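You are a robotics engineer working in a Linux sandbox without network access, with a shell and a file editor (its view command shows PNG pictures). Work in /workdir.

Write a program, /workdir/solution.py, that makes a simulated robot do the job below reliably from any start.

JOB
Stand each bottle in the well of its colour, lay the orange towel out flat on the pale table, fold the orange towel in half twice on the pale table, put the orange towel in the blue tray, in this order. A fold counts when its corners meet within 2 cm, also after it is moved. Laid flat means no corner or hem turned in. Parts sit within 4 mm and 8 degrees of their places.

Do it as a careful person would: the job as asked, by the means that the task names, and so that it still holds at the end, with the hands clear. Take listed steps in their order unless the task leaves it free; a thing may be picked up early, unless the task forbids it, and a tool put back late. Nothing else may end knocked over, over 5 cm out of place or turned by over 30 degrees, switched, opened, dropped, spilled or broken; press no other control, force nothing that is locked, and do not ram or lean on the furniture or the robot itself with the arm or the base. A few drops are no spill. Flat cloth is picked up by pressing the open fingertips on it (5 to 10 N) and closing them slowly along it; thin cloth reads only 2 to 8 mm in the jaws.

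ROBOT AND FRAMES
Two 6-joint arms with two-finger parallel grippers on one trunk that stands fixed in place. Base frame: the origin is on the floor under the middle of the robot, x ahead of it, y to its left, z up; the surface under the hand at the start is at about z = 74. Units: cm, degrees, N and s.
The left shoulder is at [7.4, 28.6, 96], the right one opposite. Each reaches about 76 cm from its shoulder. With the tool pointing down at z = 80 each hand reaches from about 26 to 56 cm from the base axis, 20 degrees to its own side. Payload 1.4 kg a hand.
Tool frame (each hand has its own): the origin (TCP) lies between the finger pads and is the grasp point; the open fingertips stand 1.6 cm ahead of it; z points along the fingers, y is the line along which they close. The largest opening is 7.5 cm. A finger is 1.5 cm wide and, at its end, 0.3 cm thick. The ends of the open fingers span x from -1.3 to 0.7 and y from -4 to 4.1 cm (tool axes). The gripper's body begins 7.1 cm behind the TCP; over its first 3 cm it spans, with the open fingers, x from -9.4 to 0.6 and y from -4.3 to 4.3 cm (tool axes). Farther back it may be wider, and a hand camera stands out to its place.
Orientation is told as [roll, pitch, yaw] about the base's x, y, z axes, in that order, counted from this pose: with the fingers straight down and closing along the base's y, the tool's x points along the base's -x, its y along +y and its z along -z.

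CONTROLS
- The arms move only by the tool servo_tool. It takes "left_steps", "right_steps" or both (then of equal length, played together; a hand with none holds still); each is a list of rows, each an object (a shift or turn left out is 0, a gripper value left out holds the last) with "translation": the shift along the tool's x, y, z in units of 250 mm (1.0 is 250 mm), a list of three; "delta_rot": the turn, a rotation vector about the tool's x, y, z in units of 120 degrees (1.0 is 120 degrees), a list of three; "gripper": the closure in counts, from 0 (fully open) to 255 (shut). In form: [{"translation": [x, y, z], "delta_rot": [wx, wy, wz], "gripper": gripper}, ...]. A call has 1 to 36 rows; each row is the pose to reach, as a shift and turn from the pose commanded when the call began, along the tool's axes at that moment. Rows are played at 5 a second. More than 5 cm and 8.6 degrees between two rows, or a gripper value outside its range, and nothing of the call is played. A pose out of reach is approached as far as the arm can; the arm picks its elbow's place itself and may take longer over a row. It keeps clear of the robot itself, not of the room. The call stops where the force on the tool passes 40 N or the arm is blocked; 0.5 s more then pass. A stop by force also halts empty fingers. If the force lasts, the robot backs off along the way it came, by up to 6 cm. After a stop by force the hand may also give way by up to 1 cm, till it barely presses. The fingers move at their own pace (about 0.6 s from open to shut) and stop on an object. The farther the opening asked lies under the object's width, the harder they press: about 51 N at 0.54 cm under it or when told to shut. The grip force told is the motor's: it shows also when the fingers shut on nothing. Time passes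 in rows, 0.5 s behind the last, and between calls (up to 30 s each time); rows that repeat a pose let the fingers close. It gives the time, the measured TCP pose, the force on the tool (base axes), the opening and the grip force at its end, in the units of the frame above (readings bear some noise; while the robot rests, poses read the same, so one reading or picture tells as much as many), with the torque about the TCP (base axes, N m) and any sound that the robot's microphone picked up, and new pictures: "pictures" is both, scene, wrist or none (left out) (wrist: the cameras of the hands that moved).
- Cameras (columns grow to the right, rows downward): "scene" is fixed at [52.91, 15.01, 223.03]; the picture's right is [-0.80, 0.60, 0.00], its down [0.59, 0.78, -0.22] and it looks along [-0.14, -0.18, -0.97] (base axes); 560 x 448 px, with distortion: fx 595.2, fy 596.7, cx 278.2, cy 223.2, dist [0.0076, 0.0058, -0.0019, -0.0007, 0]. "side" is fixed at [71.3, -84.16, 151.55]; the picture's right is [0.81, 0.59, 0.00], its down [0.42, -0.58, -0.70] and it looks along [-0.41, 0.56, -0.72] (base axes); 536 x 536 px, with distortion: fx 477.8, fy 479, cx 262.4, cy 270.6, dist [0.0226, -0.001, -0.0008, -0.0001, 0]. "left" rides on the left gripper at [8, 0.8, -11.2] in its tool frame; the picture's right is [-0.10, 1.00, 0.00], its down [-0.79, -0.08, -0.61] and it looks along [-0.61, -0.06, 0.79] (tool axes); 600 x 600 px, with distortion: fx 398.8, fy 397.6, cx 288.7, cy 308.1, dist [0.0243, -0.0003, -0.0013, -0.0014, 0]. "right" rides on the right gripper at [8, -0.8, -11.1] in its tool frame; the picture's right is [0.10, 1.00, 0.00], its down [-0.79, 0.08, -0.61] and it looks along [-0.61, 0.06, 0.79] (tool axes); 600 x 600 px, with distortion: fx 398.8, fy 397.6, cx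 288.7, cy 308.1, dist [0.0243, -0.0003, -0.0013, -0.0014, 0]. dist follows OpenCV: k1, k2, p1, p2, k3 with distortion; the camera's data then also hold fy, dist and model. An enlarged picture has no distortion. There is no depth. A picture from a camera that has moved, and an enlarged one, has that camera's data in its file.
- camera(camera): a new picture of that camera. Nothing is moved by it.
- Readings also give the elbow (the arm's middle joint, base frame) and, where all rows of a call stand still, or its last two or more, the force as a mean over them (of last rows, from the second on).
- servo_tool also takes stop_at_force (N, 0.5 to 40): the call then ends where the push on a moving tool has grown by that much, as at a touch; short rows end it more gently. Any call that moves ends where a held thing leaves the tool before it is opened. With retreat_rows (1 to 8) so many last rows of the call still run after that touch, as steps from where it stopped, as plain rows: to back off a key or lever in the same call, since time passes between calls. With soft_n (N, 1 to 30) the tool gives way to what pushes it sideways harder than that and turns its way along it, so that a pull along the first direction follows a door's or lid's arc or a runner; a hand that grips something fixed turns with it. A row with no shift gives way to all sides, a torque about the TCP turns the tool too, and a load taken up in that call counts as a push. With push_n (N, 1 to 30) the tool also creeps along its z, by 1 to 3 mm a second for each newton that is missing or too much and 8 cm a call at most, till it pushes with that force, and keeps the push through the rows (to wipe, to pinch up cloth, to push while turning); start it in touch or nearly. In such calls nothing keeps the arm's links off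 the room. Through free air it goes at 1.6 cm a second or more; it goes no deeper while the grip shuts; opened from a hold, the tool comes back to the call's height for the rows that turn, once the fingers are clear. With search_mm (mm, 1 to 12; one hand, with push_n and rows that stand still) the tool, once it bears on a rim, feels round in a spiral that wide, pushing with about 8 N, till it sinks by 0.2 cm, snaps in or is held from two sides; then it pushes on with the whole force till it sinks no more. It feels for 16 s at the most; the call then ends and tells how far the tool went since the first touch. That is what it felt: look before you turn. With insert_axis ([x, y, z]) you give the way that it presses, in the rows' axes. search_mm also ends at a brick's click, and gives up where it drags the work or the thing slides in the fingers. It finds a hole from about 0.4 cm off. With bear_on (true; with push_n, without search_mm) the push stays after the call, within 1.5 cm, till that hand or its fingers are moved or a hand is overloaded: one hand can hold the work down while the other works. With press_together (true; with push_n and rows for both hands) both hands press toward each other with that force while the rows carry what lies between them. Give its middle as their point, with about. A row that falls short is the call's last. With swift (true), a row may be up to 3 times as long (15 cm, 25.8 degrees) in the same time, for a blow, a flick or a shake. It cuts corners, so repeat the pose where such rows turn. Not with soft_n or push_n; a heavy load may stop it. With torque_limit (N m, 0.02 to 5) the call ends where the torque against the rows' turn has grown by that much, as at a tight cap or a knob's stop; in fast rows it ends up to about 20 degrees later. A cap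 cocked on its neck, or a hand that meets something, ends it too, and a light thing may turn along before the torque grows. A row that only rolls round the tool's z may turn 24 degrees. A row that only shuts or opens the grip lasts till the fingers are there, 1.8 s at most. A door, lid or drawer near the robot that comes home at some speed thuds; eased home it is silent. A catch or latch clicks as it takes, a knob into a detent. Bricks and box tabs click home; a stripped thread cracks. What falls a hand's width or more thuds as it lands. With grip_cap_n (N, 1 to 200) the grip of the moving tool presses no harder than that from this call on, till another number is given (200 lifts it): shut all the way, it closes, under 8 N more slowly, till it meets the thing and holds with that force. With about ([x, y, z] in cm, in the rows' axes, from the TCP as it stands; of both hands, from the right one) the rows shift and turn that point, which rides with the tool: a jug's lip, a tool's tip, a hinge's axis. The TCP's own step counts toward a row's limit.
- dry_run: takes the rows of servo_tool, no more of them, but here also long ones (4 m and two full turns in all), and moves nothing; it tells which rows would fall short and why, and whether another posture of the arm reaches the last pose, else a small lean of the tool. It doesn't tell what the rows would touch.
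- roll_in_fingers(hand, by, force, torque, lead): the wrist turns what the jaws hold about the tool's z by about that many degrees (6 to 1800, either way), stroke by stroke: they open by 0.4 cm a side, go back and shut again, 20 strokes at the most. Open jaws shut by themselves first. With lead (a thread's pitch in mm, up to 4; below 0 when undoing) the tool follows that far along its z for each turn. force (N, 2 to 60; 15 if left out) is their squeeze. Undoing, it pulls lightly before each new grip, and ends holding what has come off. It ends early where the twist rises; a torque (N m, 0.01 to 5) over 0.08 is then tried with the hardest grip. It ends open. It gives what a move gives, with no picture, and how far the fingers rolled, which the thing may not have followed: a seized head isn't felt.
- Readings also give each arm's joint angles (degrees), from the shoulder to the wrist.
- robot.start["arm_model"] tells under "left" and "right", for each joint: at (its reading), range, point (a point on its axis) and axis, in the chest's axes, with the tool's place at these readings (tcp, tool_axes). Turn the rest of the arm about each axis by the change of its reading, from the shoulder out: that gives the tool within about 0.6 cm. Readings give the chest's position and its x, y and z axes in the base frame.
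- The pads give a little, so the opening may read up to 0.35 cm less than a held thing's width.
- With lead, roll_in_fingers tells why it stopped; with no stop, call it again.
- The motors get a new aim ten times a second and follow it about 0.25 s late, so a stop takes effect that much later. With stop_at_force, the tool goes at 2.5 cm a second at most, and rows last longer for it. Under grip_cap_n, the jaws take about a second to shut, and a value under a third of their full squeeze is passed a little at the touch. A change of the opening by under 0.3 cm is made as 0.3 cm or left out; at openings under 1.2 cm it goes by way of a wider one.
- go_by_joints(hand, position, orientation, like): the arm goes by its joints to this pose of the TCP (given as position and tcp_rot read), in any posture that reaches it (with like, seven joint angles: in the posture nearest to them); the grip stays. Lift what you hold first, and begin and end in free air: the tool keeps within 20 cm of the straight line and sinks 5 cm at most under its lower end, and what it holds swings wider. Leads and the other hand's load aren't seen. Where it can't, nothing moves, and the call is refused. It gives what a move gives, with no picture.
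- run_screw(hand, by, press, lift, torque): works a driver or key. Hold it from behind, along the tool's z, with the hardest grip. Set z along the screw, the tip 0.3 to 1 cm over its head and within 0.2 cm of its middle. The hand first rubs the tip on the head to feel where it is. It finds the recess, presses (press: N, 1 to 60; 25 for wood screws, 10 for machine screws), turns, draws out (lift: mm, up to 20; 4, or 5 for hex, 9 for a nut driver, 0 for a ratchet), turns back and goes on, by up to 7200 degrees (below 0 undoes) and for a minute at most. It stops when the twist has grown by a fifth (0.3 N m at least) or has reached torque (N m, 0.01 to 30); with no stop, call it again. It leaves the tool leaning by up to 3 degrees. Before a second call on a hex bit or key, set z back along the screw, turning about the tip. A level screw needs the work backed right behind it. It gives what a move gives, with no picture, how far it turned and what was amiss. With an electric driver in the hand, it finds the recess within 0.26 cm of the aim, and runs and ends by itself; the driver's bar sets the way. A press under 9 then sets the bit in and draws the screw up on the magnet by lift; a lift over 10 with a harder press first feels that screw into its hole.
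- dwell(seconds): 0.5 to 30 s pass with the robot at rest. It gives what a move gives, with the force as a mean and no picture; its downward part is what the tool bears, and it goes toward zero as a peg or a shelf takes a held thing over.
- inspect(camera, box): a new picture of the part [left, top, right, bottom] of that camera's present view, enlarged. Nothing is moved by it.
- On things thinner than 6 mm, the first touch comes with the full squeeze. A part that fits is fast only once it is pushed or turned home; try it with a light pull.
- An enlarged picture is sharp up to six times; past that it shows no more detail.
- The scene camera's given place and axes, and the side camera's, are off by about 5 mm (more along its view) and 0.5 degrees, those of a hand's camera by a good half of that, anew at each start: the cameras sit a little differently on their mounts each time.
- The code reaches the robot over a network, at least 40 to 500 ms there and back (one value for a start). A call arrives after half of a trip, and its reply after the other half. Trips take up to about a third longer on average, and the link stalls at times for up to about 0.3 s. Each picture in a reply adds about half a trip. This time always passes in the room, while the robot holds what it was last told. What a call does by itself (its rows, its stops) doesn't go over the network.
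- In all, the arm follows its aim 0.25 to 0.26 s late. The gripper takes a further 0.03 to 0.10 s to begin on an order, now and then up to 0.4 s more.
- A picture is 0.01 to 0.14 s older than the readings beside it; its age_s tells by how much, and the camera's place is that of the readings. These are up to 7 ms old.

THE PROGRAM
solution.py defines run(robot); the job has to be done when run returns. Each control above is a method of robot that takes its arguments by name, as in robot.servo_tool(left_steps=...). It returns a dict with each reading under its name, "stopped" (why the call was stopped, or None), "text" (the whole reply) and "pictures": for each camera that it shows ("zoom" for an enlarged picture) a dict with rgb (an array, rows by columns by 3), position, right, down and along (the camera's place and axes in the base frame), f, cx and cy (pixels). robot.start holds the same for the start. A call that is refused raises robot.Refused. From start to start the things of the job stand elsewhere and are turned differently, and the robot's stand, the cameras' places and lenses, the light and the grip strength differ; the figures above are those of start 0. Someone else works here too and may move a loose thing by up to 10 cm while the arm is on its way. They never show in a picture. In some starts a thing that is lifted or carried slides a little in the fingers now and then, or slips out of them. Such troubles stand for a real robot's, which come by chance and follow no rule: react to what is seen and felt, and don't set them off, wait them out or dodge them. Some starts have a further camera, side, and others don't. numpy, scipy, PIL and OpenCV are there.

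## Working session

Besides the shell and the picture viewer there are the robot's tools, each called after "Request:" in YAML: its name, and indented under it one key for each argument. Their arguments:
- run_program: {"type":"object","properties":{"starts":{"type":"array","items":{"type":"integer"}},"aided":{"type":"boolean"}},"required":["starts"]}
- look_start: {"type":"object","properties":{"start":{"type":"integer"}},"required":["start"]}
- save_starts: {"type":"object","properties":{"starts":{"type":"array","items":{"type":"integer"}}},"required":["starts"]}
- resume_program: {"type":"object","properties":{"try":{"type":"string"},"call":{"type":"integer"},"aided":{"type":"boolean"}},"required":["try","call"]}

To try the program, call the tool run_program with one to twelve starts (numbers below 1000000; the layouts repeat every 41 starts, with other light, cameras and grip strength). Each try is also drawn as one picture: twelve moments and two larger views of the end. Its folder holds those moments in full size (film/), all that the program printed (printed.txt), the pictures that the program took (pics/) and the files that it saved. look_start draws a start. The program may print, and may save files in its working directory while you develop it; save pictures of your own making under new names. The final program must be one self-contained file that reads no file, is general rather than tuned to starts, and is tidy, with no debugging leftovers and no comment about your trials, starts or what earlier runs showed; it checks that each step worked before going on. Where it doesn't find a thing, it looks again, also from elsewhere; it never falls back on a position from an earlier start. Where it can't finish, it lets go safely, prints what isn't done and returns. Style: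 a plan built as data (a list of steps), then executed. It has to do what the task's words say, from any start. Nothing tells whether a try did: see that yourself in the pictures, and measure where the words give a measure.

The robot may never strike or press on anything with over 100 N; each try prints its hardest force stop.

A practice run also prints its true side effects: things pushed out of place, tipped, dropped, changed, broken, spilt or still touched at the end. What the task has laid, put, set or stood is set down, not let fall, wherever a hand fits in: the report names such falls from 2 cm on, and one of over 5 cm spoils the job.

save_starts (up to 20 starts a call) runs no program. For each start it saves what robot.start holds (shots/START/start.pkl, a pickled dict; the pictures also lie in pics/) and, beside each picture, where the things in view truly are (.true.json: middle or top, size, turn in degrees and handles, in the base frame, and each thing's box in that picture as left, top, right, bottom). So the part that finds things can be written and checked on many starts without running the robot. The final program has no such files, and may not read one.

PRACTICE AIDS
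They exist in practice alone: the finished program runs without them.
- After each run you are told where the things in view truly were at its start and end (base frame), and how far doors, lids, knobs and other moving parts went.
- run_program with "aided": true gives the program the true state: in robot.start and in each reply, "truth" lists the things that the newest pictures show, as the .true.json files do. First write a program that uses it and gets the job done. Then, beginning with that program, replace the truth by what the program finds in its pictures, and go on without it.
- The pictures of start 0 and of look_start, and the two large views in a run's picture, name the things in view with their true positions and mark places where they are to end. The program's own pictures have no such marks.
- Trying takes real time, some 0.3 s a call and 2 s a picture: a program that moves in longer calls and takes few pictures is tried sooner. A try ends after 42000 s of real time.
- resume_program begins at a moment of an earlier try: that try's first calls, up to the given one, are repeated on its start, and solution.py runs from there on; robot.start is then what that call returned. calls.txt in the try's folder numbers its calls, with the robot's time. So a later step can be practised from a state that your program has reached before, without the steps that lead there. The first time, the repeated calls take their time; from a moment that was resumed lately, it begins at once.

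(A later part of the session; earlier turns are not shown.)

```bash
cd /workdir && cat dev/w.sh dev/w1.py; cat src/p2_reach.py; grep -n "tray\|lane\|LAID\|TOWEL" runs/075_start2/log.txt | cut -c1-200 | head -30
```

```text
#!/bin/bash
export OMP_NUM_THREADS=1 OPENBLAS_NUM_THREADS=1; cd /workdir
(python3 dev/w1.py $(seq 0 14) > /tmp/a.txt 2>&1 & python3 dev/w1.py $(seq 15 29) > /tmp/b.txt 2>&1; wait); cat /tmp/a.txt /tmp/b.txt | awk '/!!/{n++; if(n<=2)print; next}{if(n||$0!~/\[\]/)print;n=0}' | cut -c1-200
# offline: towel motions with ideal perception
import sys,time,os; sys.path.insert(0,'/workdir/dev');os.chdir('/tmp')
from b1 import *
from v import views
def sheet(pose,l,w):
    r=placed(pose,rectangle(l,w));P=np.vstack([np.linspace(a,b,int(norm(a-b)*4),endpoint=False) for a,b in zip(r,np.roll(r,-1,0))]);return Outline(P,np.ones(len(P),bool))
v=[v for v in views('006_start7') if v.n==26][0];heap=find_towel(v,lambda P:P[:,0]<0)
S={}
sol.VERBOSE=os.environ.get("V")
sol.survey_towel=lambda rig,room,h=0:(raise_hands(rig,room.obstacles()),clear_view(rig,WORK_AREA.points(),room.obstacles()))
sol.confirm_towel=lambda *a:0;sol.survey_tray=lambda *a:0
sol.find_far_edge=lambda o,near,w:Pose(placed(near,[30.5 if w>26 else 30,0,0]),near.R)
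sol.find_free_edge=lambda o,near,w:Pose(placed(near,[2,0,0]),near.R);sol.find_crease=lambda *a:np.zeros(2);sol.find_towel=lambda *a:room.towel
_carry=sol.carry
def carry2(rig,st,ob,*a,**k):
    if 'stop_at_force' in k:
        t,f=st[0];m=(t['left'].p+t['right'].p)/2;sp=next(S['spans']);st=[({h:Pose(m+unit(p.p-m)*sp/2,p.R) for h,p in t.items()},f)]
    _carry(rig,st,ob,*a,**k)
sol.carry=carry2
_sl=sol.slide_towel
def sl(rig,room,now,t,p,h,*a):
    _sl(rig,room,now,t,p,h,*a);room.towel=sheet(Pose(placed(lane,[16.3,0,0]),lane.R),44.8,29.3) if 1 else sheet(Pose(placed(lane,[15,0,0]),lane.R@turn('z',-72)),14.8,22.2)
sol.slide_towel=sl
_catch=sol.catch_lowest
def catch2(*a): _catch(*a);S['L'].pop(0)
sol.catch_lowest=catch2
Rig.hand_view=lambda r,h:r.arms[h].camera_pose(r.arms[h].read,r.arms[h].errors)
sol.sight_lowest=lambda cam:(cam.p,unit(max((a.tip for a in rig.arms.values()),key=lambda p:p[2])-S['L'][0]*UP+(3+s%4)*heading(s*77)-cam.p))
_ex=sol.exchange_corner
def ex(rig,room,lane,yaws,hand): S['side']=HANDS[hand];r=_ex(rig,room,lane,yaws,hand);S['side']=0;return r
sol.exchange_corner=ex
_tr=sol.trail_corner
def tr(rig,room,lane,hand): S['trail']=HANDS[hand];r=_tr(rig,room,lane,hand);S['trail']=0;return r
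sol.trail_corner=tr
_dbg=sol.dbg
def dbg2(*a):
    _dbg(*a)
    if a[0]=='MISHAP': out.append(str(a[1]))
    if a[0]=='hems' and a[1]>6: out.append(('hems',round(float(a[1]),1)))
    if a[0]=='  carry' and a[2]>9: out.append(('carry',a[1][-1][1].round(),round(float(a[2]),1)))
    if a[0]=='in reach' and a[2]>5 and (a[1]==2 or a[2]<99): out.append((a[1],round(float(a[2]),1)))
    if a[0]=='slide' and a[3]>12: out.append(('slide',round(float(a[3]),1)))
sol.dbg=dbg2
Rig.look=lambda s,p:None
sol.PICS=False;sol._true_towel=lambda:''
for s in map(int,sys.argv[1:]) if sys.argv[1:] else range(30):
    room=true_room(s);room.bottles={c:room.over_well(c,-WELL_DEPTH) for c in COLOURS};F=Fake(s);rig=Rig(F)
    room.tray=frame(room.tray.p,(bearing(room.tray.R[:,0])+90)%180-90);out=[];t0=time.time()
    def do(n,f):
        if os.environ.get('ONLY') and n not in os.environ['ONLY'].split(','): return
        try: sol.survey_towel(rig,room);f()
        except Trouble as e: out.append((n,str(e)))
    by=0 if spare_room(room)>3.6 else next((by for by in (3, 4.5, 6, 7.5, 9) if spare_room(room, by) > 4.3), 10)
    if by: do('push',lambda:push_tray(rig,room,by));room.tray=shifted(room.tray,-by*room.tray.R[:,1])
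    gap,lane=plan_lane(room.obstacles())
    room.towel=heap._replace(points=heap.points-heap.points.mean(0)+at_height(common.truth(s)['orange towel']['centre'],74))
    def diamond(p,f): return sheet(frame(placed(lane,p)+7*heading(bearing(lane.R[:,0])+f),bearing(lane.R[:,0])+f+45),10,10)
    sol.find_towel=lambda *a:diamond([31+s%3,6*S['trail'],0],140+s%5*20) if S.get('trail') else diamond([6+s%3*3,S['side']*(14-s%4*2),0],-45*S['side']) if S.get('side') else room.towel
    seq=iter([diamond([6+s%3*3,-14+s%4*2,0],45)]);S['spans']=iter([25]);S['L']=[50] if s%2 else [28+s%5*4,50,51]
    do('short',lambda:flatten_towel(rig,room))
    seq=iter([diamond([8,-12,0],45)]*2);S['spans']=iter([42,25]);S['L']=[30+s%5*3,44,50,49,50] if s%2 else [52,49]
    room.towel=sheet(frame(placed(lane,[36,-8,0]),30),20,20);room.laid=shake_out;do('far',lambda:flatten_towel(rig,room))
    room.laid=None;seq=iter([])
    room.towel=sheet(Pose(placed(lane,[24,0,0]),lane.R),32,29.3)
    do('shake1',lambda:flatten_towel(rig,room))
    room.laid=shake_out;do('draw',lambda:flatten_towel(rig,room))
    room.towel=sheet(Pose(placed(lane,[20.8,0,0]),lane.R),44.8,29.8);do('fold1',lambda:halve_towel(rig,room));room.tries.clear();room.towel=sheet(Pose(placed(lane,[22.8,0,0]),lane.R),44.8,29.3);do('fold1',lambda:halve_towel(rig,room))
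    room.towel=sheet(Pose(placed(lane,[21,0,0]),lane.R),22.2,29.8);do('turn',lambda:turn_towel(rig,room))
    R=lane.R@turn("z",1);Y=min(-0.22*lane.p[1],3)-0.5
    room.towel=sheet(Pose(placed(lane,[17.8,Y,0]),R),29.8,22.2);F.hold=0.8;do("fold2",lambda:quarter_towel(rig,room))
    room.towel=sheet(Pose(placed(lane,[25,Y,0]),R),14.8,22.2);F.hold=1;room.packet_facing=90;do('put',lambda:put_in_tray(rig,room))
    if by: do('back',lambda:push_tray(rig,room,-by))
    print(s,by,'gap %.1f'%gap,lane.p[:2],bearing(lane.R[:,0]).round(),out,'%.0fs sim %.0fs cpu'%(F.t,time.time()-t0),flush=True)
# ---------------------------------------------------------------- reaching past things

# berth is the further room that a hand's bulk leaves, as its shape is known less well than the fingers'.
Box = namedtuple("Box", "pose half rounding berth", defaults=[0.0])


def ball(centre, radius):
    return Box(Pose(centre, np.eye(3)), np.zeros(3), radius)


def box_distance(box, points):
    over = np.abs(local(box.pose, points)) - box.half
    return norm(np.maximum(over, 0)) + np.minimum(over.max(-1), 0) - box.rounding


# The plate that bears the arms, the mast between them, and the unseen corner behind the left one.
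OWN_BODY = [Box(frame([0, 0, 82.5], 0), np.array([16.7, 60, 3.7]), 0),
            Box(frame([-6, 0, 125], 0), np.array([4, 3, 40]), 2),
            Box(frame([-20, 46, 120], 0), np.array([20, 6, 30]), 0)]
ARM_RADIUS = 4.6
# Distance from the fingertip, and the finger's breadth and thickness there.
FINGER_SHAPE = [(0.15, 1.5, 0.3), (1, 1.9, 0.45), (2, 2.4, 0.7), (3, 3.5, 1), (4, 4.8, 1.4),
                (5.5, 7, 2.2)]
# Balls (x, y, z, radius) for the gripper's body, its motor, the wrist and the camera.
HAND_BULK = ([(x, y, -7.4, 1.5) for x in (-0.8, -4.4, -8) for y in (-3.1, 0, 3.1)]
             + [(-4.4, 0, -11.5, 3.3), (*WRIST, 3.5), (4, 0, -11.5, 1.5), (8.9, 0, -12.3, 2.3)])
# A few large balls for the room that the hands leave each other.
HAND_ROOM = [(0, 0, -1, 3.5), (-4.8, 0, -7.5, 8.3), (*WRIST, 4), (8.9, 0, -12.3, 4.2)]


def hand_balls(opening=None):
    """Balls that stand for a hand; without an opening, for shut fingers and only coarsely."""
    if opening is None:
        return [(0, 0, 0.6, 1), (-1, 0, -3, 2.2)] + HAND_BULK
    return [(0.7 - thick / 2 - share * (broad - thick), side * (opening + thick) / 2,
             FINGERTIP[2] - back, thick / 2) for back, broad, thick in FINGER_SHAPE
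            for share in (0, 0.5, 1) for side in (-1, 1)] + HAND_BULK


def arm_balls(hand, poses, balls):
    """Centres and radii of a hand's balls in these poses, and of seven more for the forearm."""
    balls = np.array(balls, float)
    elbow, end, motor, _ = skeleton(hand, inverse(hand, poses))
    centres = poses.p[..., None, :] + balls[:, :3] @ np.swapaxes(poses.R, -1, -2)
    return (np.concatenate([centres, motor[..., None, :], np.linspace(end, elbow, 6, axis=-2)], -2),
            np.r_[balls[:, 3], [3.8] * 7])


def clearance(hand, poses, obstacles, opening=None, other=None):
    """For each pose, the least gap to the table, the obstacles, the robot and the other hand."""
    centres, radii = arm_balls(hand, poses, hand_balls(opening))
    bulk = np.arange(len(radii), 0, -1) <= 7 + len(HAND_BULK)
    gaps = [box_distance(box, centres) - radii - box.berth * bulk for box in OWN_BODY + obstacles]
    gaps.append((centres[..., 2] - TABLE_Z - radii)[..., bulk])
    near = centres[..., :-7, :] - shoulder(hand)
    for link in (centres[..., -1:, :] - shoulder(hand), -10 * UP):
        share = np.clip((near * link).sum(-1) / (link * link).sum(-1), 0, 1)
        gaps.append(norm(near - share[..., None] * link) - ARM_RADIUS - radii[:-7])
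    if other is not None:
        centres, radii = arm_balls(hand, poses, HAND_ROOM)
        others, sizes = arm_balls(opposite(hand), other, HAND_ROOM)
        gaps.append((norm(centres[..., None, :] - others) - sizes).min(-1) - radii)
    return np.min([gap.min(-1) for gap in gaps], axis=0)


def opposite(hand):
    return "right" if hand == "left" else "left"


def tightness(gap):
    return np.where(gap > 0.15, 5 * np.clip(1 - gap / 2.5, 0, 1) ** 2, np.inf)


def awkwardness(rig, hand, poses, obstacles, opening=None, other=None):
    """A cost for each pose that rises near obstacles and the joints' ends, to infinity."""
    slack = rig.arms[hand].slack(poses)
    cost = np.where(slack > 1.5, 4 * np.clip(1 - slack / 14, 0, 1) ** 2, np.inf)
    fit = np.isfinite(cost)
    if fit.any():
        cost[fit] += tightness(clearance(hand, chosen(poses, fit), obstacles, opening, other))
    return cost


def swing(hand, a, b, count):
    """Waypoints from pose a to pose b, with all joints turning evenly."""
    return [forward(hand, q)
            for q in np.linspace(inverse(hand, a), inverse(hand, b), count + 1)[1:]]


def route(rig, hand, goal, obstacles):
    """Six waypoints that take a raised hand to a raised goal, clear of the obstacles."""
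    arm = rig.arms[hand]
    straight = arm.between(arm.aim, goal, np.arange(1, 7) / 6)
    ends = inverse(hand, stacked([arm.aim, goal]))
    ways = [swing(hand, arm.aim, goal, 6), [chosen(straight, k) for k in range(6)]]
    for facing in (-20 * HANDS[hand], ends[:, 0].mean()):
        ahead = forward(hand, [facing, 12, 96, 62, 0, ends[:, 5].mean()])
        ways.append(swing(hand, arm.aim, ahead, 3) + swing(hand, ahead, goal, 3))

    def risk(way):
        poses = stacked([pose for a, b in zip([arm.aim] + way, way) for pose in swing(hand, a, b, 2)])
        room = np.minimum(clearance(hand, poses, obstacles, arm.opening),
                          3 + poses.p[:, 2] - min(arm.aim.p[2], goal.p[2], TRAVEL_Z + 3))
        return round(np.sum(np.maximum(1.5 - room, 0) ** 3))

    return min(ways, key=risk)


def approach(rig, goals, obstacles, **options):
    """Take raised hands to raised goals: together, or else one after the other, or else back again."""
    def ways(hands):
        return {hand: route(rig, hand, goals[hand], obstacles) for hand in hands}

    def astray(hand):
        return norm(rig.arms[hand].pose.p - goals[hand].p) > 2

    starts = {hand: rig.arms[hand].aim for hand in goals}
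    stopped = rig.move(ways(goals), **options)
    if stopped == OUT_OF_REACH:
        for hand in (*goals, *goals):
            stopped = rig.move(ways([hand]), **options)
    for hand in filter(astray, goals):
        stopped = stopped or rig.move({hand: [goals[hand]]}, **options)
    if stopped or any(map(astray, goals)):
        for hand, start in starts.items():
            rig.move({hand: route(rig, hand, start, obstacles)})
        raise Trouble(stopped or "the arms are in each other's way")


def descend(rig, hand, goal, tolerance):
    """Ease a hand straight down to its goal."""
    above = rig.arms[hand].pose.p[2] - goal.p[2]
    if above > 2:
        rig.go(hand, *(shifted(goal, z * UP) for z in (0.6 * above, 1.2, 0)))
    rig.settle(hand, goal, tolerance)


def raise_hands(rig, obstacles, hands=tuple(HANDS)):
    """Draw low hands up to the height at which they pass over everything."""
    ways = {}
    for hand in hands:
        arm = rig.arms[hand]
        rise = TRAVEL_Z - placed(arm.aim, FINGERTIP)[2]
        if rise > 1:
            shift = at_height(combinations((-6, -3, 0, 3, 6), (-6, -3, 0, 3, 6)).T, rise)
            turns = np.tile(arm.aim.R, (len(shift), 1, 1))
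            cost = norm(shift[:, :2]) + sum(np.minimum(awkwardness(
                rig, hand, Pose(arm.aim.p + share * shift, turns), obstacles, arm.opening), 30)
                for share in (0.3, 0.6, 1))
            ways[hand] = [shifted(arm.aim, shift[cost.argmin()])]
    if ways and rig.move(ways):
        for hand, way in ways.items():
            rig.move({hand: way})


# Joint angles that hold an arm over the robot's own plate, or folded back behind it.
RESTING = {
    "left": [(-60, -3, 103, 70, 0, 0), (-85, -3, 103, 70, 0, 0), (-6, -55, 135, -60, 0, 0)],
    "right": [(-50, -3, 103, 70, 0, 0), (-90, -3, 103, 70, 0, 0), (-115, -3, 103, 70, 0, 0)],
}


def make_way(rig, hand, obstacles):
    """Rest a raised hand on its own side, unless it is there already."""
    if HANDS[hand] * rig.arms[hand].pose.p[1] < 25:
        rest = max(RESTING[hand], key=lambda q: -abs(q[0] - 40 * HANDS[hand]))
        approach(rig, {hand: forward(hand, rest)}, obstacles)


def hidden_by(hand, pose, eye, points):
    """Which points an arm in this pose hides from the eye."""
    centres, radii = arm_balls(hand, pose, hand_balls())
    centres = np.vstack([centres, np.linspace(centres[-1], shoulder(hand), 6)]) - eye
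    widths = np.arcsin(np.minimum((np.r_[radii, [ARM_RADIUS] * 6] + 1.5) / norm(centres), 1))
    return (unit(points - eye) @ unit(centres).T > np.cos(widths)).any(-1)


def behind_arms(rig, points):
    return np.any([hidden_by(hand, arm.pose, rig.scene.pose.p, points)
                   for hand, arm in rig.arms.items()], axis=0)


def clear_view(rig, points, obstacles, hands=tuple(HANDS)):
    """Rest those arms that hide any of these points from the scene camera; they must be raised."""
    ways = {}
    for hand in hands:
        now = inverse(hand, rig.arms[hand].aim)
        best = min([now] + RESTING[hand], key=lambda q: 1e-4 * np.abs(now - q).max()
                   + hidden_by(hand, forward(hand, q), rig.scene.pose.p, points).mean())
        if best is not now:
            ways[hand] = route(rig, hand, forward(hand, best), obstacles)
    if ways:
        rig.travel(ways)


198:[161 212s] STEP find the towel and the tray 1
199:[162 212s] tray 0.22 [ 38.01 -50.53  74.  ] -20.09
200:[163 212s] TOWEL area 384.01 at [ 37.63 -19.86] -17.16 sides [21.89 16.77 20.91 11.96] ragged 4.54 flaws [0.4, 15.8, 3.7, 49.4, 10.3, 93.2, 35.2, 1.1, 103.4, 191.5, 5.7, 64.1, 6.3]
291:[210 328s] LAID shake_out
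294:[212 333s] tray 0.23 [ 37.99 -50.54  74.  ] -19.96
295:[213 333s] TOWEL area 1022.89 at [ 47.85 -19.3 ] -3.9 sides [29.53 34.19 29.57 33.86] ragged 0.46 flaws [0.1, 0.3, 1.3, 0.4]
338:[228 370s] LAID draw_out
341:[230 374s] tray 0.24 [ 38.01 -50.61  74.  ] 159.96
342:[231 374s] TOWEL area 1269.78 at [ 46.2  -15.64] -6.58 sides [28.68 44.32 29.28 40.77] ragged 1.33 flaws [0.2, 1.2, 0.2, 0.7]
382:[246 408s] LAID shake_out
385:[248 412s] tray 0.25 [ 38.03 -50.64  74.  ] -20.0
386:[249 412s] TOWEL area 1060.88 at [ 48.63 -15.12] -11.72 sides [29.19 36.84 28.98 34.54] ragged 1.06 flaws [0.6, 1.1, 0.3, 0.3]
429:[264 450s] LAID draw_out
432:[266 454s] tray 0.24 [ 38.03 -50.6   74.  ] 159.96
433:[267 454s] TOWEL area 1294.51 at [ 45.11 -19.39] -14.69 sides [29.42 41.05 28.9  44.28] ragged 0.73 flaws [3.5, 0.3, 1.1, 0.6]
473:[282 487s] LAID shake_out
476:[284 492s] tray 0.25 [ 38.03 -50.63  74.  ] -19.94
477:[285 492s] TOWEL area 940.85 at [ 49.27 -19.73] -4.98 sides [29.42 29.78 29.6  32.28] ragged 1.22 flaws [0.2, 0.5, 1.4, 19.4, 0.6]
520:[300 528s] LAID draw_out
523:[302 532s] tray 0.24 [ 38.01 -50.67  74.  ] 160.05
524:[303 532s] TOWEL area 1343.71 at [ 47.06 -15.25] -6.52 sides [28.68 44.28 29.23 44.87] ragged 1.37 flaws [0.1, 1.0, 1.0, 1.7]
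564:[318 567s] LAID shake_out
567:[320 571s] tray 0.24 [ 37.99 -50.69  74.  ] 160.13
568:[321 571s] TOWEL area 1009.43 at [ 49.83 -16.77] -9.33 sides [29.35 33.21 28.02 33.65] ragged 1.25 flaws [0.6, 5.2, 1.5, 0.3]
611:[336 608s] LAID draw_out
614:[338 612s] tray 0.24 [ 38.02 -50.67  74.  ] 160.09
615:[339 612s] TOWEL area 1334.33 at [ 42.68 -17.34] -12.08 sides [28.43 44.41 29.04 44.74] ragged 0.8 flaws [0.6, 0.5, 2.3, 2.1]
635:[347 627s] tray 0.24 [ 38.   -50.68  74.  ] 160.11
636:[348 627s] TOWEL area 1338.94 at [ 45.04 -16.9 ] -15.57 sides [29.28 43.73 29.03 44.73] ragged 0.9 flaws [0.3, 0.5, 2.6, 0.9]
657:[356 644s] tray 0.25 [ 37.99 -50.69  74.  ] 160.1
```

```bash
cd /workdir && sed -n 569,616p runs/075_start2/log.txt | cut -c1-250; cat dev/b1.py | head -60
```

```text
[321 571s]       TRUE [ 64.8 -30.6  74.4  68.5  -3.1  75.9  35.1   1.7  74.3  31.4 -27.5  74.7] top 76.0 open 0.76 gaps03,12,01,23 [33.54 33.74 27.75 29.43]
[321 571s] STEP lay the towel out flat 8
[321 571s] take corners 1.09 {'left': (np.float64(45.0), array([ 0.17,  0.13, -0.98])), 'right': (np.float64(-63.0), array([ 0.02,  0.01, -1.  ]))}
[322 576s]    mv l tip [36.74 -0.53 89.14] err [-0.17  0.12  0.18] 0.17 F [-0.1 -0.1  0.4] w 5.82   
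[322 576s]    mv r tip [ 32.29 -27.91  88.95] err [ 0.07 -0.03  0.05] 0.57 F [ 1.1 -0.1  0.5] w 5.77   
[323 577s]    mv l tip [36.93 -0.6  80.09] err [0.02 0.06 0.49] 0.18 F [ 0.  -0.5  1.3] w 5.82   
[323 577s]    mv r tip [ 32.09 -27.97  79.62] err [-0.14 -0.1   0.1 ] 0.61 F [-0.6  0.   1. ] w 5.77   
[324 577s] confirm left 2.5 73 0
[324 577s] confirm left -2.5 62 0
[325 577s] confirm right 2.5 73 0
[325 577s] confirm right -2.5 69 0
[326 578s]    mv l tip [36.88 -0.66 74.5 ] err [-0.03 -0.   -0.1 ] 0.19 F [-2.9  1.9  6.3] w 5.81   
[326 578s]    mv r tip [ 32.2  -28.13  74.65] err [-0.02 -0.25  0.13] 0.64 F [ 0.2  0.6 -0.1] w 5.77   
[327 582s]    mv l tip [38.38 -2.45 74.51] err [-0.48  0.33  0.06] 1.29 F [-2.9  3.4  9.9] w 0.49 {'push_n': 6, 'insert_axis': [0.20784044467402643, 0.026176948307873153, 0.9778124139808156]}  
[328 586s]    mv r tip [ 34.15 -26.62  74.1 ] err [-0.58 -0.18 -0.37] 1.16 F [ 0.7 -0.8  6.9] w 0.4 {'push_n': 6, 'insert_axis': [0.0, -0.026176948307873156, 0.9996573249755574]}  
[329 587s]    mv l tip [38.83 -2.85 77.35] err [ 0.41 -0.34 -0.66] 0.35 F [-0.5  0.5 -1.4] w 0.47   
[329 587s]    mv r tip [ 34.65 -26.53  77.22] err [ 0.47  0.11 -0.38] 0.35 F [-0.2  0.1 -1.8] w 0.4   
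[329 587s]   carry [('l', array([39.35, -2.1 , 83.  ]), array([0., 0., 0.])), ('r', array([ 35.17, -27.54,  83.  ]), array([0., 0., 0.]))] 0.06
[329 587s]   carry [('l', array([ 43.3 ,  -2.75, 102.  ]), array([-17., -12.,  -0.])), ('r', array([ 39.12, -28.19, 102.  ]), array([ -2., -15.,   0.]))] 0.42
[330 590s]    mv l tip [ 43.22  -2.8  102.14] err [-0.1  -0.05  0.12] 0.32 F [ 4.2 -3.3  1.5] w 0.45   
[330 590s]    mv r tip [ 38.9  -27.84 102.09] err [-0.21  0.35  0.09] 1.32 F [-1.2  0.4 -1.7] w 0.4   
[330 590s]   carry [('l', array([ 52.14,  -4.35, 121.  ]), array([-23., -57., -15.])), ('r', array([ 48.55, -29.89, 121.  ]), array([ -6., -45.,   0.]))] 1.09
[330 590s]   carry [('l', array([ 69.47,  -6.79, 119.5 ]), array([-27., -87.,  -0.])), ('r', array([ 65.88, -32.32, 119.5 ]), array([ -8., -59.,  -0.]))] 2.02
[331 594s]    mv l tip [ 69.14  -7.1  119.42] err [-0.33 -0.32 -0.07] 0.82 F [ 1.4 -0.4  1.4] w 0.43   
[331 594s]    mv r tip [ 65.61 -32.2  119.45] err [-0.25  0.11 -0.04] 1.19 F [-1.9  0.5 -3.1] w 0.39   
[331 594s]   carry [('l', array([ 69.47,  -6.79, 117.3 ]), array([-27., -87.,  -0.])), ('r', array([ 65.88, -32.32, 117.3 ]), array([ -8., -59.,  -0.]))] 1.72
[331 594s]   carry [('l', array([ 66.5 ,  -6.37, 115.3 ]), array([-25., -72.,   0.])), ('r', array([ 62.91, -31.9 , 115.3 ]), array([ -8., -59.,  -0.]))] 1.42
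[331 594s]   carry [('l', array([ 62.54,  -5.81, 112.5 ]), array([-23., -57.,  -0.])), ('r', array([ 58.95, -31.35, 112.5 ]), array([ -6., -45.,   0.]))] 0.92
[332 596s]    mv l tip [ 62.51  -5.66 112.49] err [-0.04  0.14 -0.03] 0.63 F [-2.7  1.  -1.4] w 0.44   
[332 596s]    mv r tip [ 59.16 -31.06 112.77] err [0.19 0.3  0.27] 0.57 F [-4.1  1.1 -3.1] w 0.39   
[332 596s]   carry [('l', array([ 50.66,  -4.14, 101.  ]), array([-19., -28.,   0.])), ('r', array([ 47.07, -29.68, 101.  ]), array([ -2., -15.,  -0.]))] 0.49
[332 596s]   carry [('l', array([40.26, -2.68, 90.  ]), array([-15.,   2.,  -0.])), ('r', array([ 36.67, -28.22,  90.  ]), array([0., 0., 0.]))] 0.37
[332 596s]   carry [('l', array([35.6 , -2.03, 81.  ]), array([0., 0., 0.])), ('r', array([ 32.02, -27.56,  81.  ]), array([0., 0., 0.]))] 0.11
[332 596s]   carry [('l', array([29.76, -1.21, 75.6 ]), array([ 2., 15.,  0.])), ('r', array([ 26.17, -26.74,  75.6 ]), array([ 2., 15.,  0.]))] 1.02
[333 602s]    mv l tip [30.16 -1.66 75.84] err [ 0.37 -0.4   0.21] 1.32 F [ 2.  -1.1  2.9] w 0.43   
[333 602s]    mv r tip [ 26.64 -26.71  75.91] err [0.47 0.04 0.33] 0.99 F [-1.1 -0.1  1.3] w 0.38   
[334 604s]    mv l tip [28.11  0.44 76.11] err [ 0.05 -0.05 -0.02] 0.44 F [ 1.8 -1.9 -0.4] w 5.53   
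[334 604s]    mv r tip [ 24.03 -28.09  76.32] err [ 0.03 -0.17  0.19] 0.23 F [ 2.   0.4 -1.6] w 5.49   
[335 606s]    mv l tip [25.88  2.51 80.12] err [-0.02 -0.06 -0.01] 0.45 F [ 0.2  0.6 -1.4] w 5.53   
[335 606s]    mv r tip [ 22.67 -28.63  80.35] err [-0.01 -0.    0.22] 0.21 F [ 0.3 -0.2 -1. ] w 5.49   
[336 608s]    mv l tip [25.96  2.73 88.05] err [0.03 0.16 0.06] 0.48 F [-1.3  0.2 -1. ] w 5.53   
[336 608s]    mv r tip [ 22.72 -28.68  87.81] err [ 0.05 -0.05 -0.2 ] 0.25 F [ 1.5  0.9 -0.3] w 5.49   
[336 608s] LAID draw_out
[337 612s]    mv l tip [18.89  7.49 98.18] err [-0.12  0.02  0.14] 0.49 F [ 2.4 -2.1  1.5] w 5.53   
[337 612s]    mv r tip [ 22.83 -49.96  98.27] err [ 0.13 -0.03  0.24] 0.47 F [-1.3  1.4 -1.1] w 5.49   
[338 612s] tray 0.24 [ 38.02 -50.67  74.  ] 160.09
[339 612s] TOWEL area 1334.33 at [ 42.68 -17.34] -12.08 sides [28.43 44.41 29.04 44.74] ragged 0.8 flaws [0.6, 0.5, 2.3, 2.1]
[339 612s]       TRUE [ 62.5 -34.2  74.3  67.   -5.7  75.8  23.    2.3  74.3  18.9 -25.8  75.1] top 75.8 open 1.0 gaps03,12,01,23 [44.4  44.72 28.85 28.4 ]
# offline: bottle plans from truth on all saved starts
import sys,time; sys.path.insert(0,'/workdir/dev')
from fake import *
import common
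def true_room(s):
    T=common.truth(s);room=Room();h=T['white bottle holder']
    room.holder=Holder(frame(np.array(h['centre'])+1.4*UP,h['yaw']),dict(zip(COLOURS,WELLS)))
    b=T['small project board'];room.board=frame(at_height(b['centre'],74),b['yaw'])
    v=View.of(load(s)['pictures']['scene']);v.balance=WOOD/wood_grain(v)[2];room.wall=find_wall(v)
    t=T.get('blue tray') or T.get('towel tray')
    if t: room.tray=frame(at_height(t.get('centre',t.get('top')),74),t['yaw']+90)
    for c in COLOURS:
        t=T.get(c+' treatment bottle')
        if not t: continue
        if t['centre'][2]>77: room.bottles[c]=frame(at_height(t['centre'],74.9),0)
        else:
            d=t['yaw']+90
            if heading(d)@(np.array(t['centre'])-b['centre'])<0: d+=180
            room.bottles[c]=lying_pose(at_height(t['centre'],74),d)
    return room
if __name__=='__main__':
    for s in map(int,sys.argv[1:]) if sys.argv[1:] else range(30):
        room=true_room(s);rig=Rig(Fake(s));out=[];t=time.time()
        for c in bottle_order(room):
            if c not in room.bottles: continue
            for k in range(4):
                if stands(room.bottles[c]):
                    places=stacked([room.over_well(c,-WELL_DEPTH,y) for y in YAWS])
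                    cost,tr=plan_transfer(rig,room,c,range(-40,41,10),YAWS,4.4,places);tag='I'
                else:
                    cost,tr=plan_righting(rig,room,c);tag='S' if tr and stands(tr.place) else 'L'
                if np.isinf(cost): out.append('%s%s INF'%(tag,c[0]));break
                out.append('%s%s %.1f%s %d%s'%(tag,c[0],cost,'' if tr.hand=='left' else 'R',round(np.degrees(np.arccos(np.clip(-tr.grip.R[2,2],-1,1)))),'n' if tr.opening<4 else ''))
                room.bottles[c]=tr.place
                if tag=='I': break
        print(s,'wall %.0f'%room.wall.p[1],' | '.join(out),'%.1fs'%(time.time()-t))
```

```bash
cd /workdir && grep -v "  mv \|lowered\|holder fit" runs/075_start9/log.txt | cut -c1-200 | sed 's/np.float64//g' | head -120; cat dev/h8.py
```

```text
[0 0s] STEP calibrate the arms and the cameras 1
[9 10s] calibration [1, 1] [-0.64 -0.19  0.54 -0.23] cost 7.19
[12 14s] calibration [2, 2] [-0.58  0.06  0.4  -0.31] cost 12.11
[15 19s] calibration [3, 3] [-0.7  -0.02  0.1  -0.31] cost 29.95
[18 24s] calibration [4, 4] [-0.62  0.11  0.42 -0.09] cost 42.04
[21 29s] calibration [5, 5] [-0.6   0.12  0.4  -0.16] cost 44.5
[21 29s] STEP find the bottles' holder 1
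[24 33s] bottle red [(1.25), (0.03), (0.22)] [24.37  8.85 75.45] [-1.   -0.02  0.  ]
[24 33s] bottle purple [(0.06), (1.6), (1.49)] [30.62 20.18 74.9 ] [0. 0. 1.]
[24 33s] bottle yellow [(0.05), (1.59), (1.42)] [30.53  4.13 74.9 ] [0. 0. 1.]
[24 33s] bottle blue [(0.09), (1.52), (1.39)] [25.3  20.26 74.9 ] [0. 0. 1.]
[24 33s] bottle green [(0.06), (1.65), (1.51)] [29.31 11.31 74.9 ] [0. 0. 1.]
[24 33s] STEP stand each bottle in its well 1
[24 33s] INSERT purple 1.2 left [ 0.  0. -1.] 5.0
[27 44s] before grip purple 0.16 [ 0.18 -0.07  0.  ]
[36 57s] aligned [0.   0.07 0.61]
[42 64s] STEP stand each bottle in its well 2
[42 64s] INSERT yellow 1.27 left [ 0.  0. -1.] 5.0
[44 66s] before grip yellow 0.03 [-0.12 -0.19  0.  ]
[52 80s] aligned [-0.03  0.1   0.6 ]
[58 86s] STEP stand each bottle in its well 3
[58 86s] INSERT blue 1.19 left [ 0.  0. -1.] 5.0
[60 89s] before grip blue 0.09 [ 0.23 -0.04  0.  ]
[68 101s] aligned [0.08 0.08 0.67]
[74 107s] STEP stand each bottle in its well 4
[74 107s] INSERT green 1.18 left [ 0.  0. -1.] 5.0
[76 110s] before grip green 0.12 [ 0.15 -0.05  0.  ]
[85 123s] aligned [0.05 0.02 0.61]
[91 129s] STEP stand each bottle in its well 5
[91 129s] STAND red 2.9 left [ 0.97 -0.    0.26] 5.0 [50.   20.   75.45] False
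[93 133s] before grip red 0.05 [-0.31 -0.21  0.  ]
[104 152s] STAND red 0.4 left [ 0.74 -0.   -0.67] 5.0 [50. 36. 74.] True
[107 158s] before grip red 0.11 [-0.28 -0.15  0.  ]
[112 169s] TROUBLE stopped in row 7 (left hand): the held thing left the tool; the commanded pose is now the measured one 
[116 174s] bottle red [(1.97), (0.25), (0.03)] [46.67 40.61 75.45] [ 0.51 -0.86  0.  ]
[116 174s] STEP stand each bottle in its well 6
[116 174s] PART red
[116 174s] TROUBLE the red bottle lies where no hand can take it 
[118 178s] bottle red [(1.91), (0.24), (0.02)] [46.67 40.61 75.45] [ 0.51 -0.86  0.  ]
[118 178s] STEP stand each bottle in its well 7
[118 178s] PART red
[118 178s] TROUBLE the red bottle lies where no hand can take it 
[120 182s] bottle red [(1.9), (0.24), (0.03)] [46.66 40.59 75.45] [ 0.51 -0.86  0.  ]
[120 182s] STEP stand each bottle in its well 8
[120 182s] PART red
[120 182s] TROUBLE the red bottle lies where no hand can take it 
[122 186s] bottle red [(1.9), (0.24), (0.02)] [46.67 40.61 75.45] [ 0.51 -0.86  0.  ]
[122 186s] STEP stand each bottle in its well 9
[122 186s] PART red
[122 186s] TROUBLE the red bottle lies where no hand can take it 
[124 189s] bottle red [(1.91), (0.24), (0.02)] [46.67 40.59 75.45] [ 0.51 -0.86  0.  ]
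[124 189s] STEP stand each bottle in its well 10
[124 189s] PART red
[124 189s] TROUBLE the red bottle lies where no hand can take it 
[126 193s] bottle red [(1.91), (0.24), (0.03)] [46.66 40.59 75.45] [ 0.51 -0.86  0.  ]
[126 193s] STEP stand each bottle in its well 11
[126 193s] PART red
[126 193s] TROUBLE the red bottle lies where no hand can take it 
[128 197s] bottle red [(1.91), (0.24), (0.02)] [46.67 40.59 75.45] [ 0.51 -0.86  0.  ]
[128 197s] STEP stand each bottle in its well 12
[128 197s] PART red
[128 197s] TROUBLE the red bottle lies where no hand can take it 
[130 200s] bottle red [(1.9), (0.23), (0.03)] [46.65 40.58 75.45] [ 0.51 -0.86  0.  ]
[130 200s] STEP stand each bottle in its well 13
[130 200s] PART red
[130 200s] TROUBLE the red bottle lies where no hand can take it 
[132 203s] bottle red [(1.91), (0.24), (0.03)] [46.66 40.59 75.45] [ 0.51 -0.86  0.  ]
[132 203s] STEP stand each bottle in its well 14
[132 203s] PART red
[132 203s] TROUBLE the red bottle lies where no hand can take it 
[134 206s] bottle red [(1.91), (0.24), (0.02)] [46.66 40.59 75.45] [ 0.51 -0.86  0.  ]
[134 206s] STEP stand each bottle in its well 15
[134 206s] PART red
[134 206s] TROUBLE the red bottle lies where no hand can take it 
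[136 210s] bottle red [(1.91), (0.24), (0.02)] [46.67 40.59 75.45] [ 0.51 -0.86  0.  ]
[136 210s] STEP stand each bottle in its well 16
[136 210s] PART red
[136 210s] TROUBLE the red bottle lies where no hand can take it 
[138 213s] bottle red [(1.92), (0.24), (0.02)] [46.67 40.59 75.45] [ 0.51 -0.86  0.  ]
[138 213s] STEP stand each bottle in its well 17
[138 213s] PART red
[138 213s] TROUBLE the red bottle lies where no hand can take it 
[140 217s] bottle red [(1.92), (0.25), (0.02)] [46.69 40.62 75.45] [ 0.51 -0.86  0.  ]
[140 217s] STEP stand each bottle in its well 18
[140 217s] PART red
[140 217s] TROUBLE the red bottle lies where no hand can take it 
[142 221s] bottle red [(1.91), (0.24), (0.03)] [46.66 40.57 75.45] [ 0.51 -0.86  0.  ]
[142 221s] STEP stand each bottle in its well 19
[142 221s] PART red
[142 221s] TROUBLE the red bottle lies where no hand can take it 
[144 224s] bottle red [(1.91), (0.24), (0.02)] [46.67 40.59 75.45] [ 0.51 -0.86  0.  ]
[144 224s] STEP stand each bottle in its well 20
[144 224s] PART red
[144 224s] TROUBLE the red bottle lies where no hand can take it 
[146 228s] bottle red [(1.9), (0.24), (0.03)] [46.66 40.6  75.45] [ 0.51 -0.86  0.  ]
[146 228s] STEP stand each bottle in its well 21
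[146 228s] PART red
[146 228s] TROUBLE the red bottle lies where no hand can take it 
[148 232s] bottle red [(1.9), (0.24), (0.03)] [46.66 40.59 75.45] [ 0.51 -0.86  0.  ]
[148 232s] STEP stand each bottle in its well 22
[148 232s] PART red
[148 232s] TROUBLE the red bottle lies where no hand can take it 
[150 235s] bottle red [(1.91), (0.24), (0.02)] [46.66 40.61 75.45] [ 0.51 -0.86  0.  ]
[150 235s] STEP stand each bottle in its well 23
[150 235s] PART red
[150 235s] TROUBLE the red bottle lies where no hand can take it 
[152 239s] bottle red [(1.91), (0.24), (0.03)] [46.66 40.59 75.45] [ 0.51 -0.86  0.  ]
[152 239s] STEP stand each bottle in its well 24
[152 239s] PART red
[152 239s] TROUBLE the red bottle lies where no hand can take it 
[154 242s] bottle red [(1.91), (0.24), (0.03)] [46.66 40.59 75.45] [ 0.51 -0.86  0.  ]
[154 242s] STEP stand each bottle in its well 25
[154 242s] PART red
[154 242s] TROUBLE the red bottle lies where no hand can take it 
[156 246s] bottle red [(1.89), (0.23), (0.03)] [46.65 40.59 75.45] [ 0.51 -0.86  0.  ]
[156 246s] STEP stand each bottle in its well 26
[156 246s] PART red
[156 246s] TROUBLE the red bottle lies where no hand can take it 
[158 250s] bottle red [(1.9), (0.24), (0.02)] [46.67 40.59 75.45] [ 0.51 -0.86  0.  ]
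[158 250s] STEP stand each bottle in its well 27
#!/usr/bin/env python3
# h8.py RUNNO...: bottle slips and where the bottle was seen next
import sys,re,glob,os
n=0;starts=0
for d in sorted(sum((glob.glob(f'/workdir/runs/{r}*') for r in sys.argv[1:]),[])):
    if not os.path.exists(d+'/log.txt'): continue
    L=open(d+'/log.txt').read().split('\n');cur=None;lifts=0
    for i,l in enumerate(L):
        m=re.search(r'\] (INSERT|STAND) (\w+)',l)
        if m: cur=m[1],m[2];lifts+=1
        if 'STEP find the towel' in l: break
        if ' mv ' in l and 'held thing left' in l and cur:
            nxt=next((x for x in L[i:i+40] if f'] bottle {cur[1]}' in x),'')
            print(os.path.basename(d),l[:11],*cur,re.search(r'tip (\[.*?\])',l)[1],re.search(r'w (\S+)',l)[1],'->',re.sub(r'.*?\)\]','',nxt));n+=1
    starts+=lifts>0
print(n,'slips in',starts)
```

```bash
cd /workdir && python3 dev/h8.py 075; python3 dev/h7.py 075 | head -40; grep -v "  mv \|lowered\|holder fit\|\] bottle" runs/075_start6/log.txt | cut -c1-200 | sed 's/np.float64//g' | head -50
```

```text
075_start13 [104 141s]  INSERT purple [23.1  -3.61 88.88] 0.0 ->  [22.95 -0.5  75.45] [0.01 1.   0.  ]
075_start6 [121 172s]  STAND blue [35.52 12.31 89.8 ] 0.0 -> 
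075_start7 [50 74s]    INSERT red [33.18 27.5  89.12] 0.92 ->  [28.95 32.27 76.35] [0.69 0.73 0.  ]
075_start7 [90 139s]   STAND yellow [29.3   3.07 89.33] 0.0 ->  [28.3   3.25 75.45] [0.01 1.   0.  ]
075_start7 [160 265s]  STAND blue [25.26 35.02 81.77] 0.0 ->  [28.16 35.01 75.45] [-1.   -0.01  0.  ]
075_start7 [198 331s]  INSERT blue [33.17 16.26 89.04] 0.0 ->  [32.06 15.34 74.9 ] [0. 0. 1.]
075_start7 [225 377s]  STAND yellow [38.43  5.79 88.98] 0.18 ->  [37.32  4.52 75.45] [-0.01 -1.    0.  ]
075_start9 [111 167s]  STAND red [50.   30.72 89.  ] 0.0 ->  [46.67 40.61 75.45] [ 0.51 -0.86  0.  ]
8 slips in 12
075_start1 119 124 blue treatment bottle [ 42.8  13.9  79.4 -86. ] -> [  43.2   14.3   89.2 -100. ]
075_start1 178 183 red treatment bottle [ 40.7  28.4  79.4 -87. ] -> [ 40.7  27.9  89.3 -87. ]
075_start12 178 186 blue tray [  37.3  -43.7   75.7 -111. ] -> [  35.1  -49.2   75.7 -111. ]
075_start12 360 368 blue tray [  35.1  -49.2   75.7 -111. ] -> [  37.   -44.3   75.7 -111. ]
075_start4 116 121 green treatment bottle [  44.1   31.6   79.4 -175. ] -> [  43.8   31.3   89.2 -174. ]
075_start5 134 139 green treatment bottle [ 45.6   7.5  79.4 -26. ] -> [ 45.7   7.5  88.9 -11. ]
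075_start5 198 206 blue tray [ 40.7 -42.1  75.7 -84. ] -> [ 41.1 -47.9  75.7 -84. ]
075_start5 364 372 blue tray [ 41.1 -47.9  75.7 -84. ] -> [ 40.9 -43.   75.7 -85. ]
075_start6 198 206 blue tray [  45.7  -39.9   75.7 -110. ] -> [  44.5  -43.1   75.7 -110. ]
075_start6 252 265 blue tray [  44.5  -43.1   75.7 -110. ] -> [  46.5  -44.1   75.7 -112. ]
075_start6 526 534 blue tray [  46.5  -44.2   75.7 -112. ] -> [  48.   -40.6   75.7 -112. ]
[0 0s] STEP calibrate the arms and the cameras 1
[9 8s] calibration [1, 1] [-0.62  0.59 -0.81 -0.37] cost 8.54
[12 12s] calibration [2, 2] [-0.63  0.5  -0.54 -0.2 ] cost 11.61
[15 16s] calibration [3, 3] [-0.74  0.56 -0.38 -0.19] cost 25.78
[18 20s] calibration [4, 4] [-0.86  0.55 -0.05 -0.29] cost 35.36
[21 24s] calibration [5, 5] [-0.82  0.5  -0.06 -0.48] cost 39.52
[21 24s] STEP find the bottles' holder 1
[24 27s] STEP stand each bottle in its well 1
[24 27s] INSERT red 1.17 left [ 0.  0. -1.] 5.0
[27 39s] before grip red 0.13 [-0.11  0.15  0.  ]
[36 49s] aligned [0.04 0.05 0.58]
[42 54s] STEP stand each bottle in its well 2
[42 54s] INSERT purple 1.19 left [ 0.  0. -1.] 5.0
[44 59s] before grip purple 0.07 [-0.11  0.14  0.  ]
[52 69s] aligned [ 0.   -0.01  0.66]
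[58 74s] STEP stand each bottle in its well 3
[58 74s] INSERT yellow 1.18 left [ 0.  0. -1.] 5.0
[60 77s] before grip yellow 0.04 [-0.01 -0.13  0.  ]
[69 87s] aligned [-0.07  0.03  0.63]
[75 92s] STEP stand each bottle in its well 4
[75 92s] INSERT green 1.24 left [ 0.  0. -1.] 5.0
[77 99s] before grip green 0.11 [-0.03  0.24  0.  ]
[86 109s] aligned [-0.06 -0.04  0.58]
[92 115s] STEP stand each bottle in its well 5
[92 115s] TROUBLE no grip takes the red bottle to its well 
[95 120s] STEP stand each bottle in its well 6
[95 120s] STAND blue 1.79 left [0.97 0.   0.26] 5.0 [27.    5.54 75.45] False
[97 127s] before grip blue 0.04 [-0.3   0.32  0.  ]
[108 143s] STAND blue 0.54 left [ 0.74 -0.   -0.67] 5.0 [32. 12. 74.] True
[111 150s] before grip blue 0.19 [-4.82  2.89  0.  ]
[111 150s] TROUBLE the blue bottle is not where it was 
[115 156s] STEP stand each bottle in its well 7
[115 156s] STAND blue 1.21 left [ 0.81  0.   -0.59] 5.0 [35. 12. 74.] True
[117 162s] before grip blue 0.04 [ 0.2  -0.06  0.  ]
[122 177s] TROUBLE stopped in row 18 (left hand): the held thing left the tool; the commanded pose is now the measured one 
[126 182s] STEP stand each bottle in its well 8
[126 182s] TROUBLE the blue bottle is not in sight 
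[129 185s] STEP stand each bottle in its well 9
[129 185s] TROUBLE the blue bottle is not in sight 
[132 188s] STEP stand each bottle in its well 10
[132 188s] TROUBLE the blue bottle is not in sight 
[135 191s] STEP stand each bottle in its well 11
[135 191s] TROUBLE the blue bottle is not in sight 
[138 194s] STEP stand each bottle in its well 12
[138 194s] TROUBLE the blue bottle is not in sight 
[141 196s] STEP stand each bottle in its well 13
[141 196s] TROUBLE the blue bottle is not in sight 
[144 200s] STEP stand each bottle in its well 14
[144 200s] TROUBLE the blue bottle is not in sight 
[147 202s] STEP stand each bottle in its well 15
```

```bash
cd /workdir && python3 dev/h8.py 0 | cut -c1-150; grep -n "bottle red\|before grip\|TROUBLE\|STEP" runs/075_start6/log.txt | sed -n 1,30p | cut -c1-160; sed -n '/\[117 162s/,/\[126 182s/p' runs/075_start6/log.txt | cut -c1-200 | head -30
```

```text
027_start22 [47 82s]    INSERT yellow [29.56 22.57 88.9 ] 1.01 ->  [29.59 22.52 74.9 ] [0. 0. 1.]
030_start7 [30 49s]    INSERT red [33.5  27.73 88.89] 0.0 ->  [26.24 32.84 75.45] [-0.94 -0.33  0.  ]
030_start7 [133 214s]  STAND yellow [38.3  12.15 80.12] 0.0 ->  [35.02 -3.28 75.45] [-0.97 -0.24  0.  ]
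030_start7 [146 242s]  STAND yellow [25.93  1.64 76.57] 0.0 ->  [26.1  -6.87 75.45] [-0.  1.  0.]
071_start13 [121 165s]  STAND blue [25.96 -1.04 79.95] 0.0 ->  [25.82 -4.32 75.45] [-0.  1.  0.]
071_start3 [30 48s]    INSERT red [29.93 22.58 88.79] 0.44 ->  [28.13 22.3  76.35] [0.97 0.25 0.  ]
071_start6 [62 81s]    INSERT yellow [34.5  20.91 88.63] 0.0 ->  [32.26 15.04 75.45] [ 0.62 -0.79  0.  ]
071_start7 [82 117s]   STAND yellow [24.95 18.73 88.85] 0.34 ->  [28.96 19.1  75.45] [-1.   -0.09  0.  ]
071_start7 [91 136s]   STAND yellow [25.63 18.69 88.98] 1.55 ->  [28.66 16.98 75.45] [-0.99  0.15  0.  ]
072_start13 [29 41s]    INSERT red [29.17 32.8  88.86] 0.66 ->  [29.24 32.64 74.9 ] [0. 0. 1.]
072_start3 [124 181s]  INSERT blue [38.91  0.65 88.76] 0.0 ->  [36.9   1.56 76.35] [-0.44  0.9   0.  ]
075_start13 [104 141s]  INSERT purple [23.1  -3.61 88.88] 0.0 ->  [22.95 -0.5  75.45] [0.01 1.   0.  ]
075_start6 [121 172s]  STAND blue [35.52 12.31 89.8 ] 0.0 -> 
075_start7 [50 74s]    INSERT red [33.18 27.5  89.12] 0.92 ->  [28.95 32.27 76.35] [0.69 0.73 0.  ]
075_start7 [90 139s]   STAND yellow [29.3   3.07 89.33] 0.0 ->  [28.3   3.25 75.45] [0.01 1.   0.  ]
075_start7 [160 265s]  STAND blue [25.26 35.02 81.77] 0.0 ->  [28.16 35.01 75.45] [-1.   -0.01  0.  ]
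075_start7 [198 331s]  INSERT blue [33.17 16.26 89.04] 0.0 ->  [32.06 15.34 74.9 ] [0. 0. 1.]
075_start7 [225 377s]  STAND yellow [38.43  5.79 88.98] 0.18 ->  [37.32  4.52 75.45] [-0.01 -1.    0.  ]
075_start9 [111 167s]  STAND red [50.   30.72 89.  ] 0.0 ->  [46.67 40.61 75.45] [ 0.51 -0.86  0.  ]
19 slips in 58
1:[0 0s] STEP calibrate the arms and the cameras 1
20:[21 24s] STEP find the bottles' holder 1
23:[24 27s] bottle red [np.float64(0.08), np.float64(0.84), np.float64(0.97)] [36.18 43.55 74.9 ] [0. 0. 1.]
28:[24 27s] STEP stand each bottle in its well 1
32:[27 39s] before grip red 0.13 [-0.11  0.15  0.  ]
50:[42 54s] STEP stand each bottle in its well 2
53:[44 59s] before grip purple 0.07 [-0.11  0.14  0.  ]
70:[58 74s] STEP stand each bottle in its well 3
73:[60 77s] before grip yellow 0.04 [-0.01 -0.13  0.  ]
91:[75 92s] STEP stand each bottle in its well 4
94:[77 99s] before grip green 0.11 [-0.03  0.24  0.  ]
112:[92 115s] STEP stand each bottle in its well 5
113:[92 115s] TROUBLE no grip takes the red bottle to its well 
119:[95 120s] STEP stand each bottle in its well 6
122:[97 127s] before grip blue 0.04 [-0.3   0.32  0.  ]
139:[111 150s] before grip blue 0.19 [-4.82  2.89  0.  ]
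140:[111 150s] TROUBLE the blue bottle is not where it was 
147:[115 156s] STEP stand each bottle in its well 7
150:[117 162s] before grip blue 0.04 [ 0.2  -0.06  0.  ]
156:[122 177s] TROUBLE stopped in row 18 (left hand): the held thing left the tool; the commanded pose is now the measured one 
161:[126 182s] STEP stand each bottle in its well 8
162:[126 182s] TROUBLE the blue bottle is not in sight 
166:[129 185s] STEP stand each bottle in its well 9
167:[129 185s] TROUBLE the blue bottle is not in sight 
171:[132 188s] STEP stand each bottle in its well 10
172:[132 188s] TROUBLE the blue bottle is not in sight 
176:[135 191s] STEP stand each bottle in its well 11
177:[135 191s] TROUBLE the blue bottle is not in sight 
181:[138 194s] STEP stand each bottle in its well 12
182:[138 194s] TROUBLE the blue bottle is not in sight 
[117 162s] before grip blue 0.04 [ 0.2  -0.06  0.  ]
[118 164s]    mv l tip [22.62 12.14 74.75] err [-0.08  0.21 -0.  ] 0.33 F [-0.5 -0.7  1.4] w 5.02   
[119 166s]    mv l tip [22.55 11.99 74.8 ] err [-0.14  0.05  0.05] 0.54 F [0.2 0.3 0.2] w 2.8 {'grip_cap_n': 40}  
[120 168s]    mv l tip [22.49 11.96 89.1 ] err [-0.21  0.01 -0.04] 0.59 F [ 0.2  0.3 -2.3] w 2.8   
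[121 172s]    mv l tip [35.52 12.31 89.8 ] err [-0.08 -0.05  0.17] 0.5 F [ 1.3 -2.2  0.3] w 0.0  stopped in row 18 (left hand): the held thing left the tool; the commanded pose is now the measured one
[122 177s]    mv l tip [22.62 11.89 89.03] err [-0.06 -0.07 -0.09] 0.22 F [ 1.6 -0.1  0.4] w 0.0   ['heard: thud']
[122 177s] TROUBLE stopped in row 18 (left hand): the held thing left the tool; the commanded pose is now the measured one 
[123 178s]    mv l tip [22.56 11.91 89.08] err [-0.11 -0.04 -0.04] 0.23 F [ 0.7 -0.2 -1.4] w 3.9 {'grip_cap_n': 200}  
[123 178s]    mv r tip [ 22.55 -49.84  97.88] err [-0.13  0.03 -0.14] 0.4 F [ 0.1 -1.6  0.5] w 3.9 {'grip_cap_n': 200}  
[124 182s]    mv l tip [18.87  7.41 98.1 ] err [-0.12 -0.08  0.07] 0.36 F [ 0.6 -1.9  0.5] w 3.9   
[126 182s] holder fit 1465 1510 0.11 [-0.05 -0.03  0.01  0.01 -0.03  0.1 ]
```

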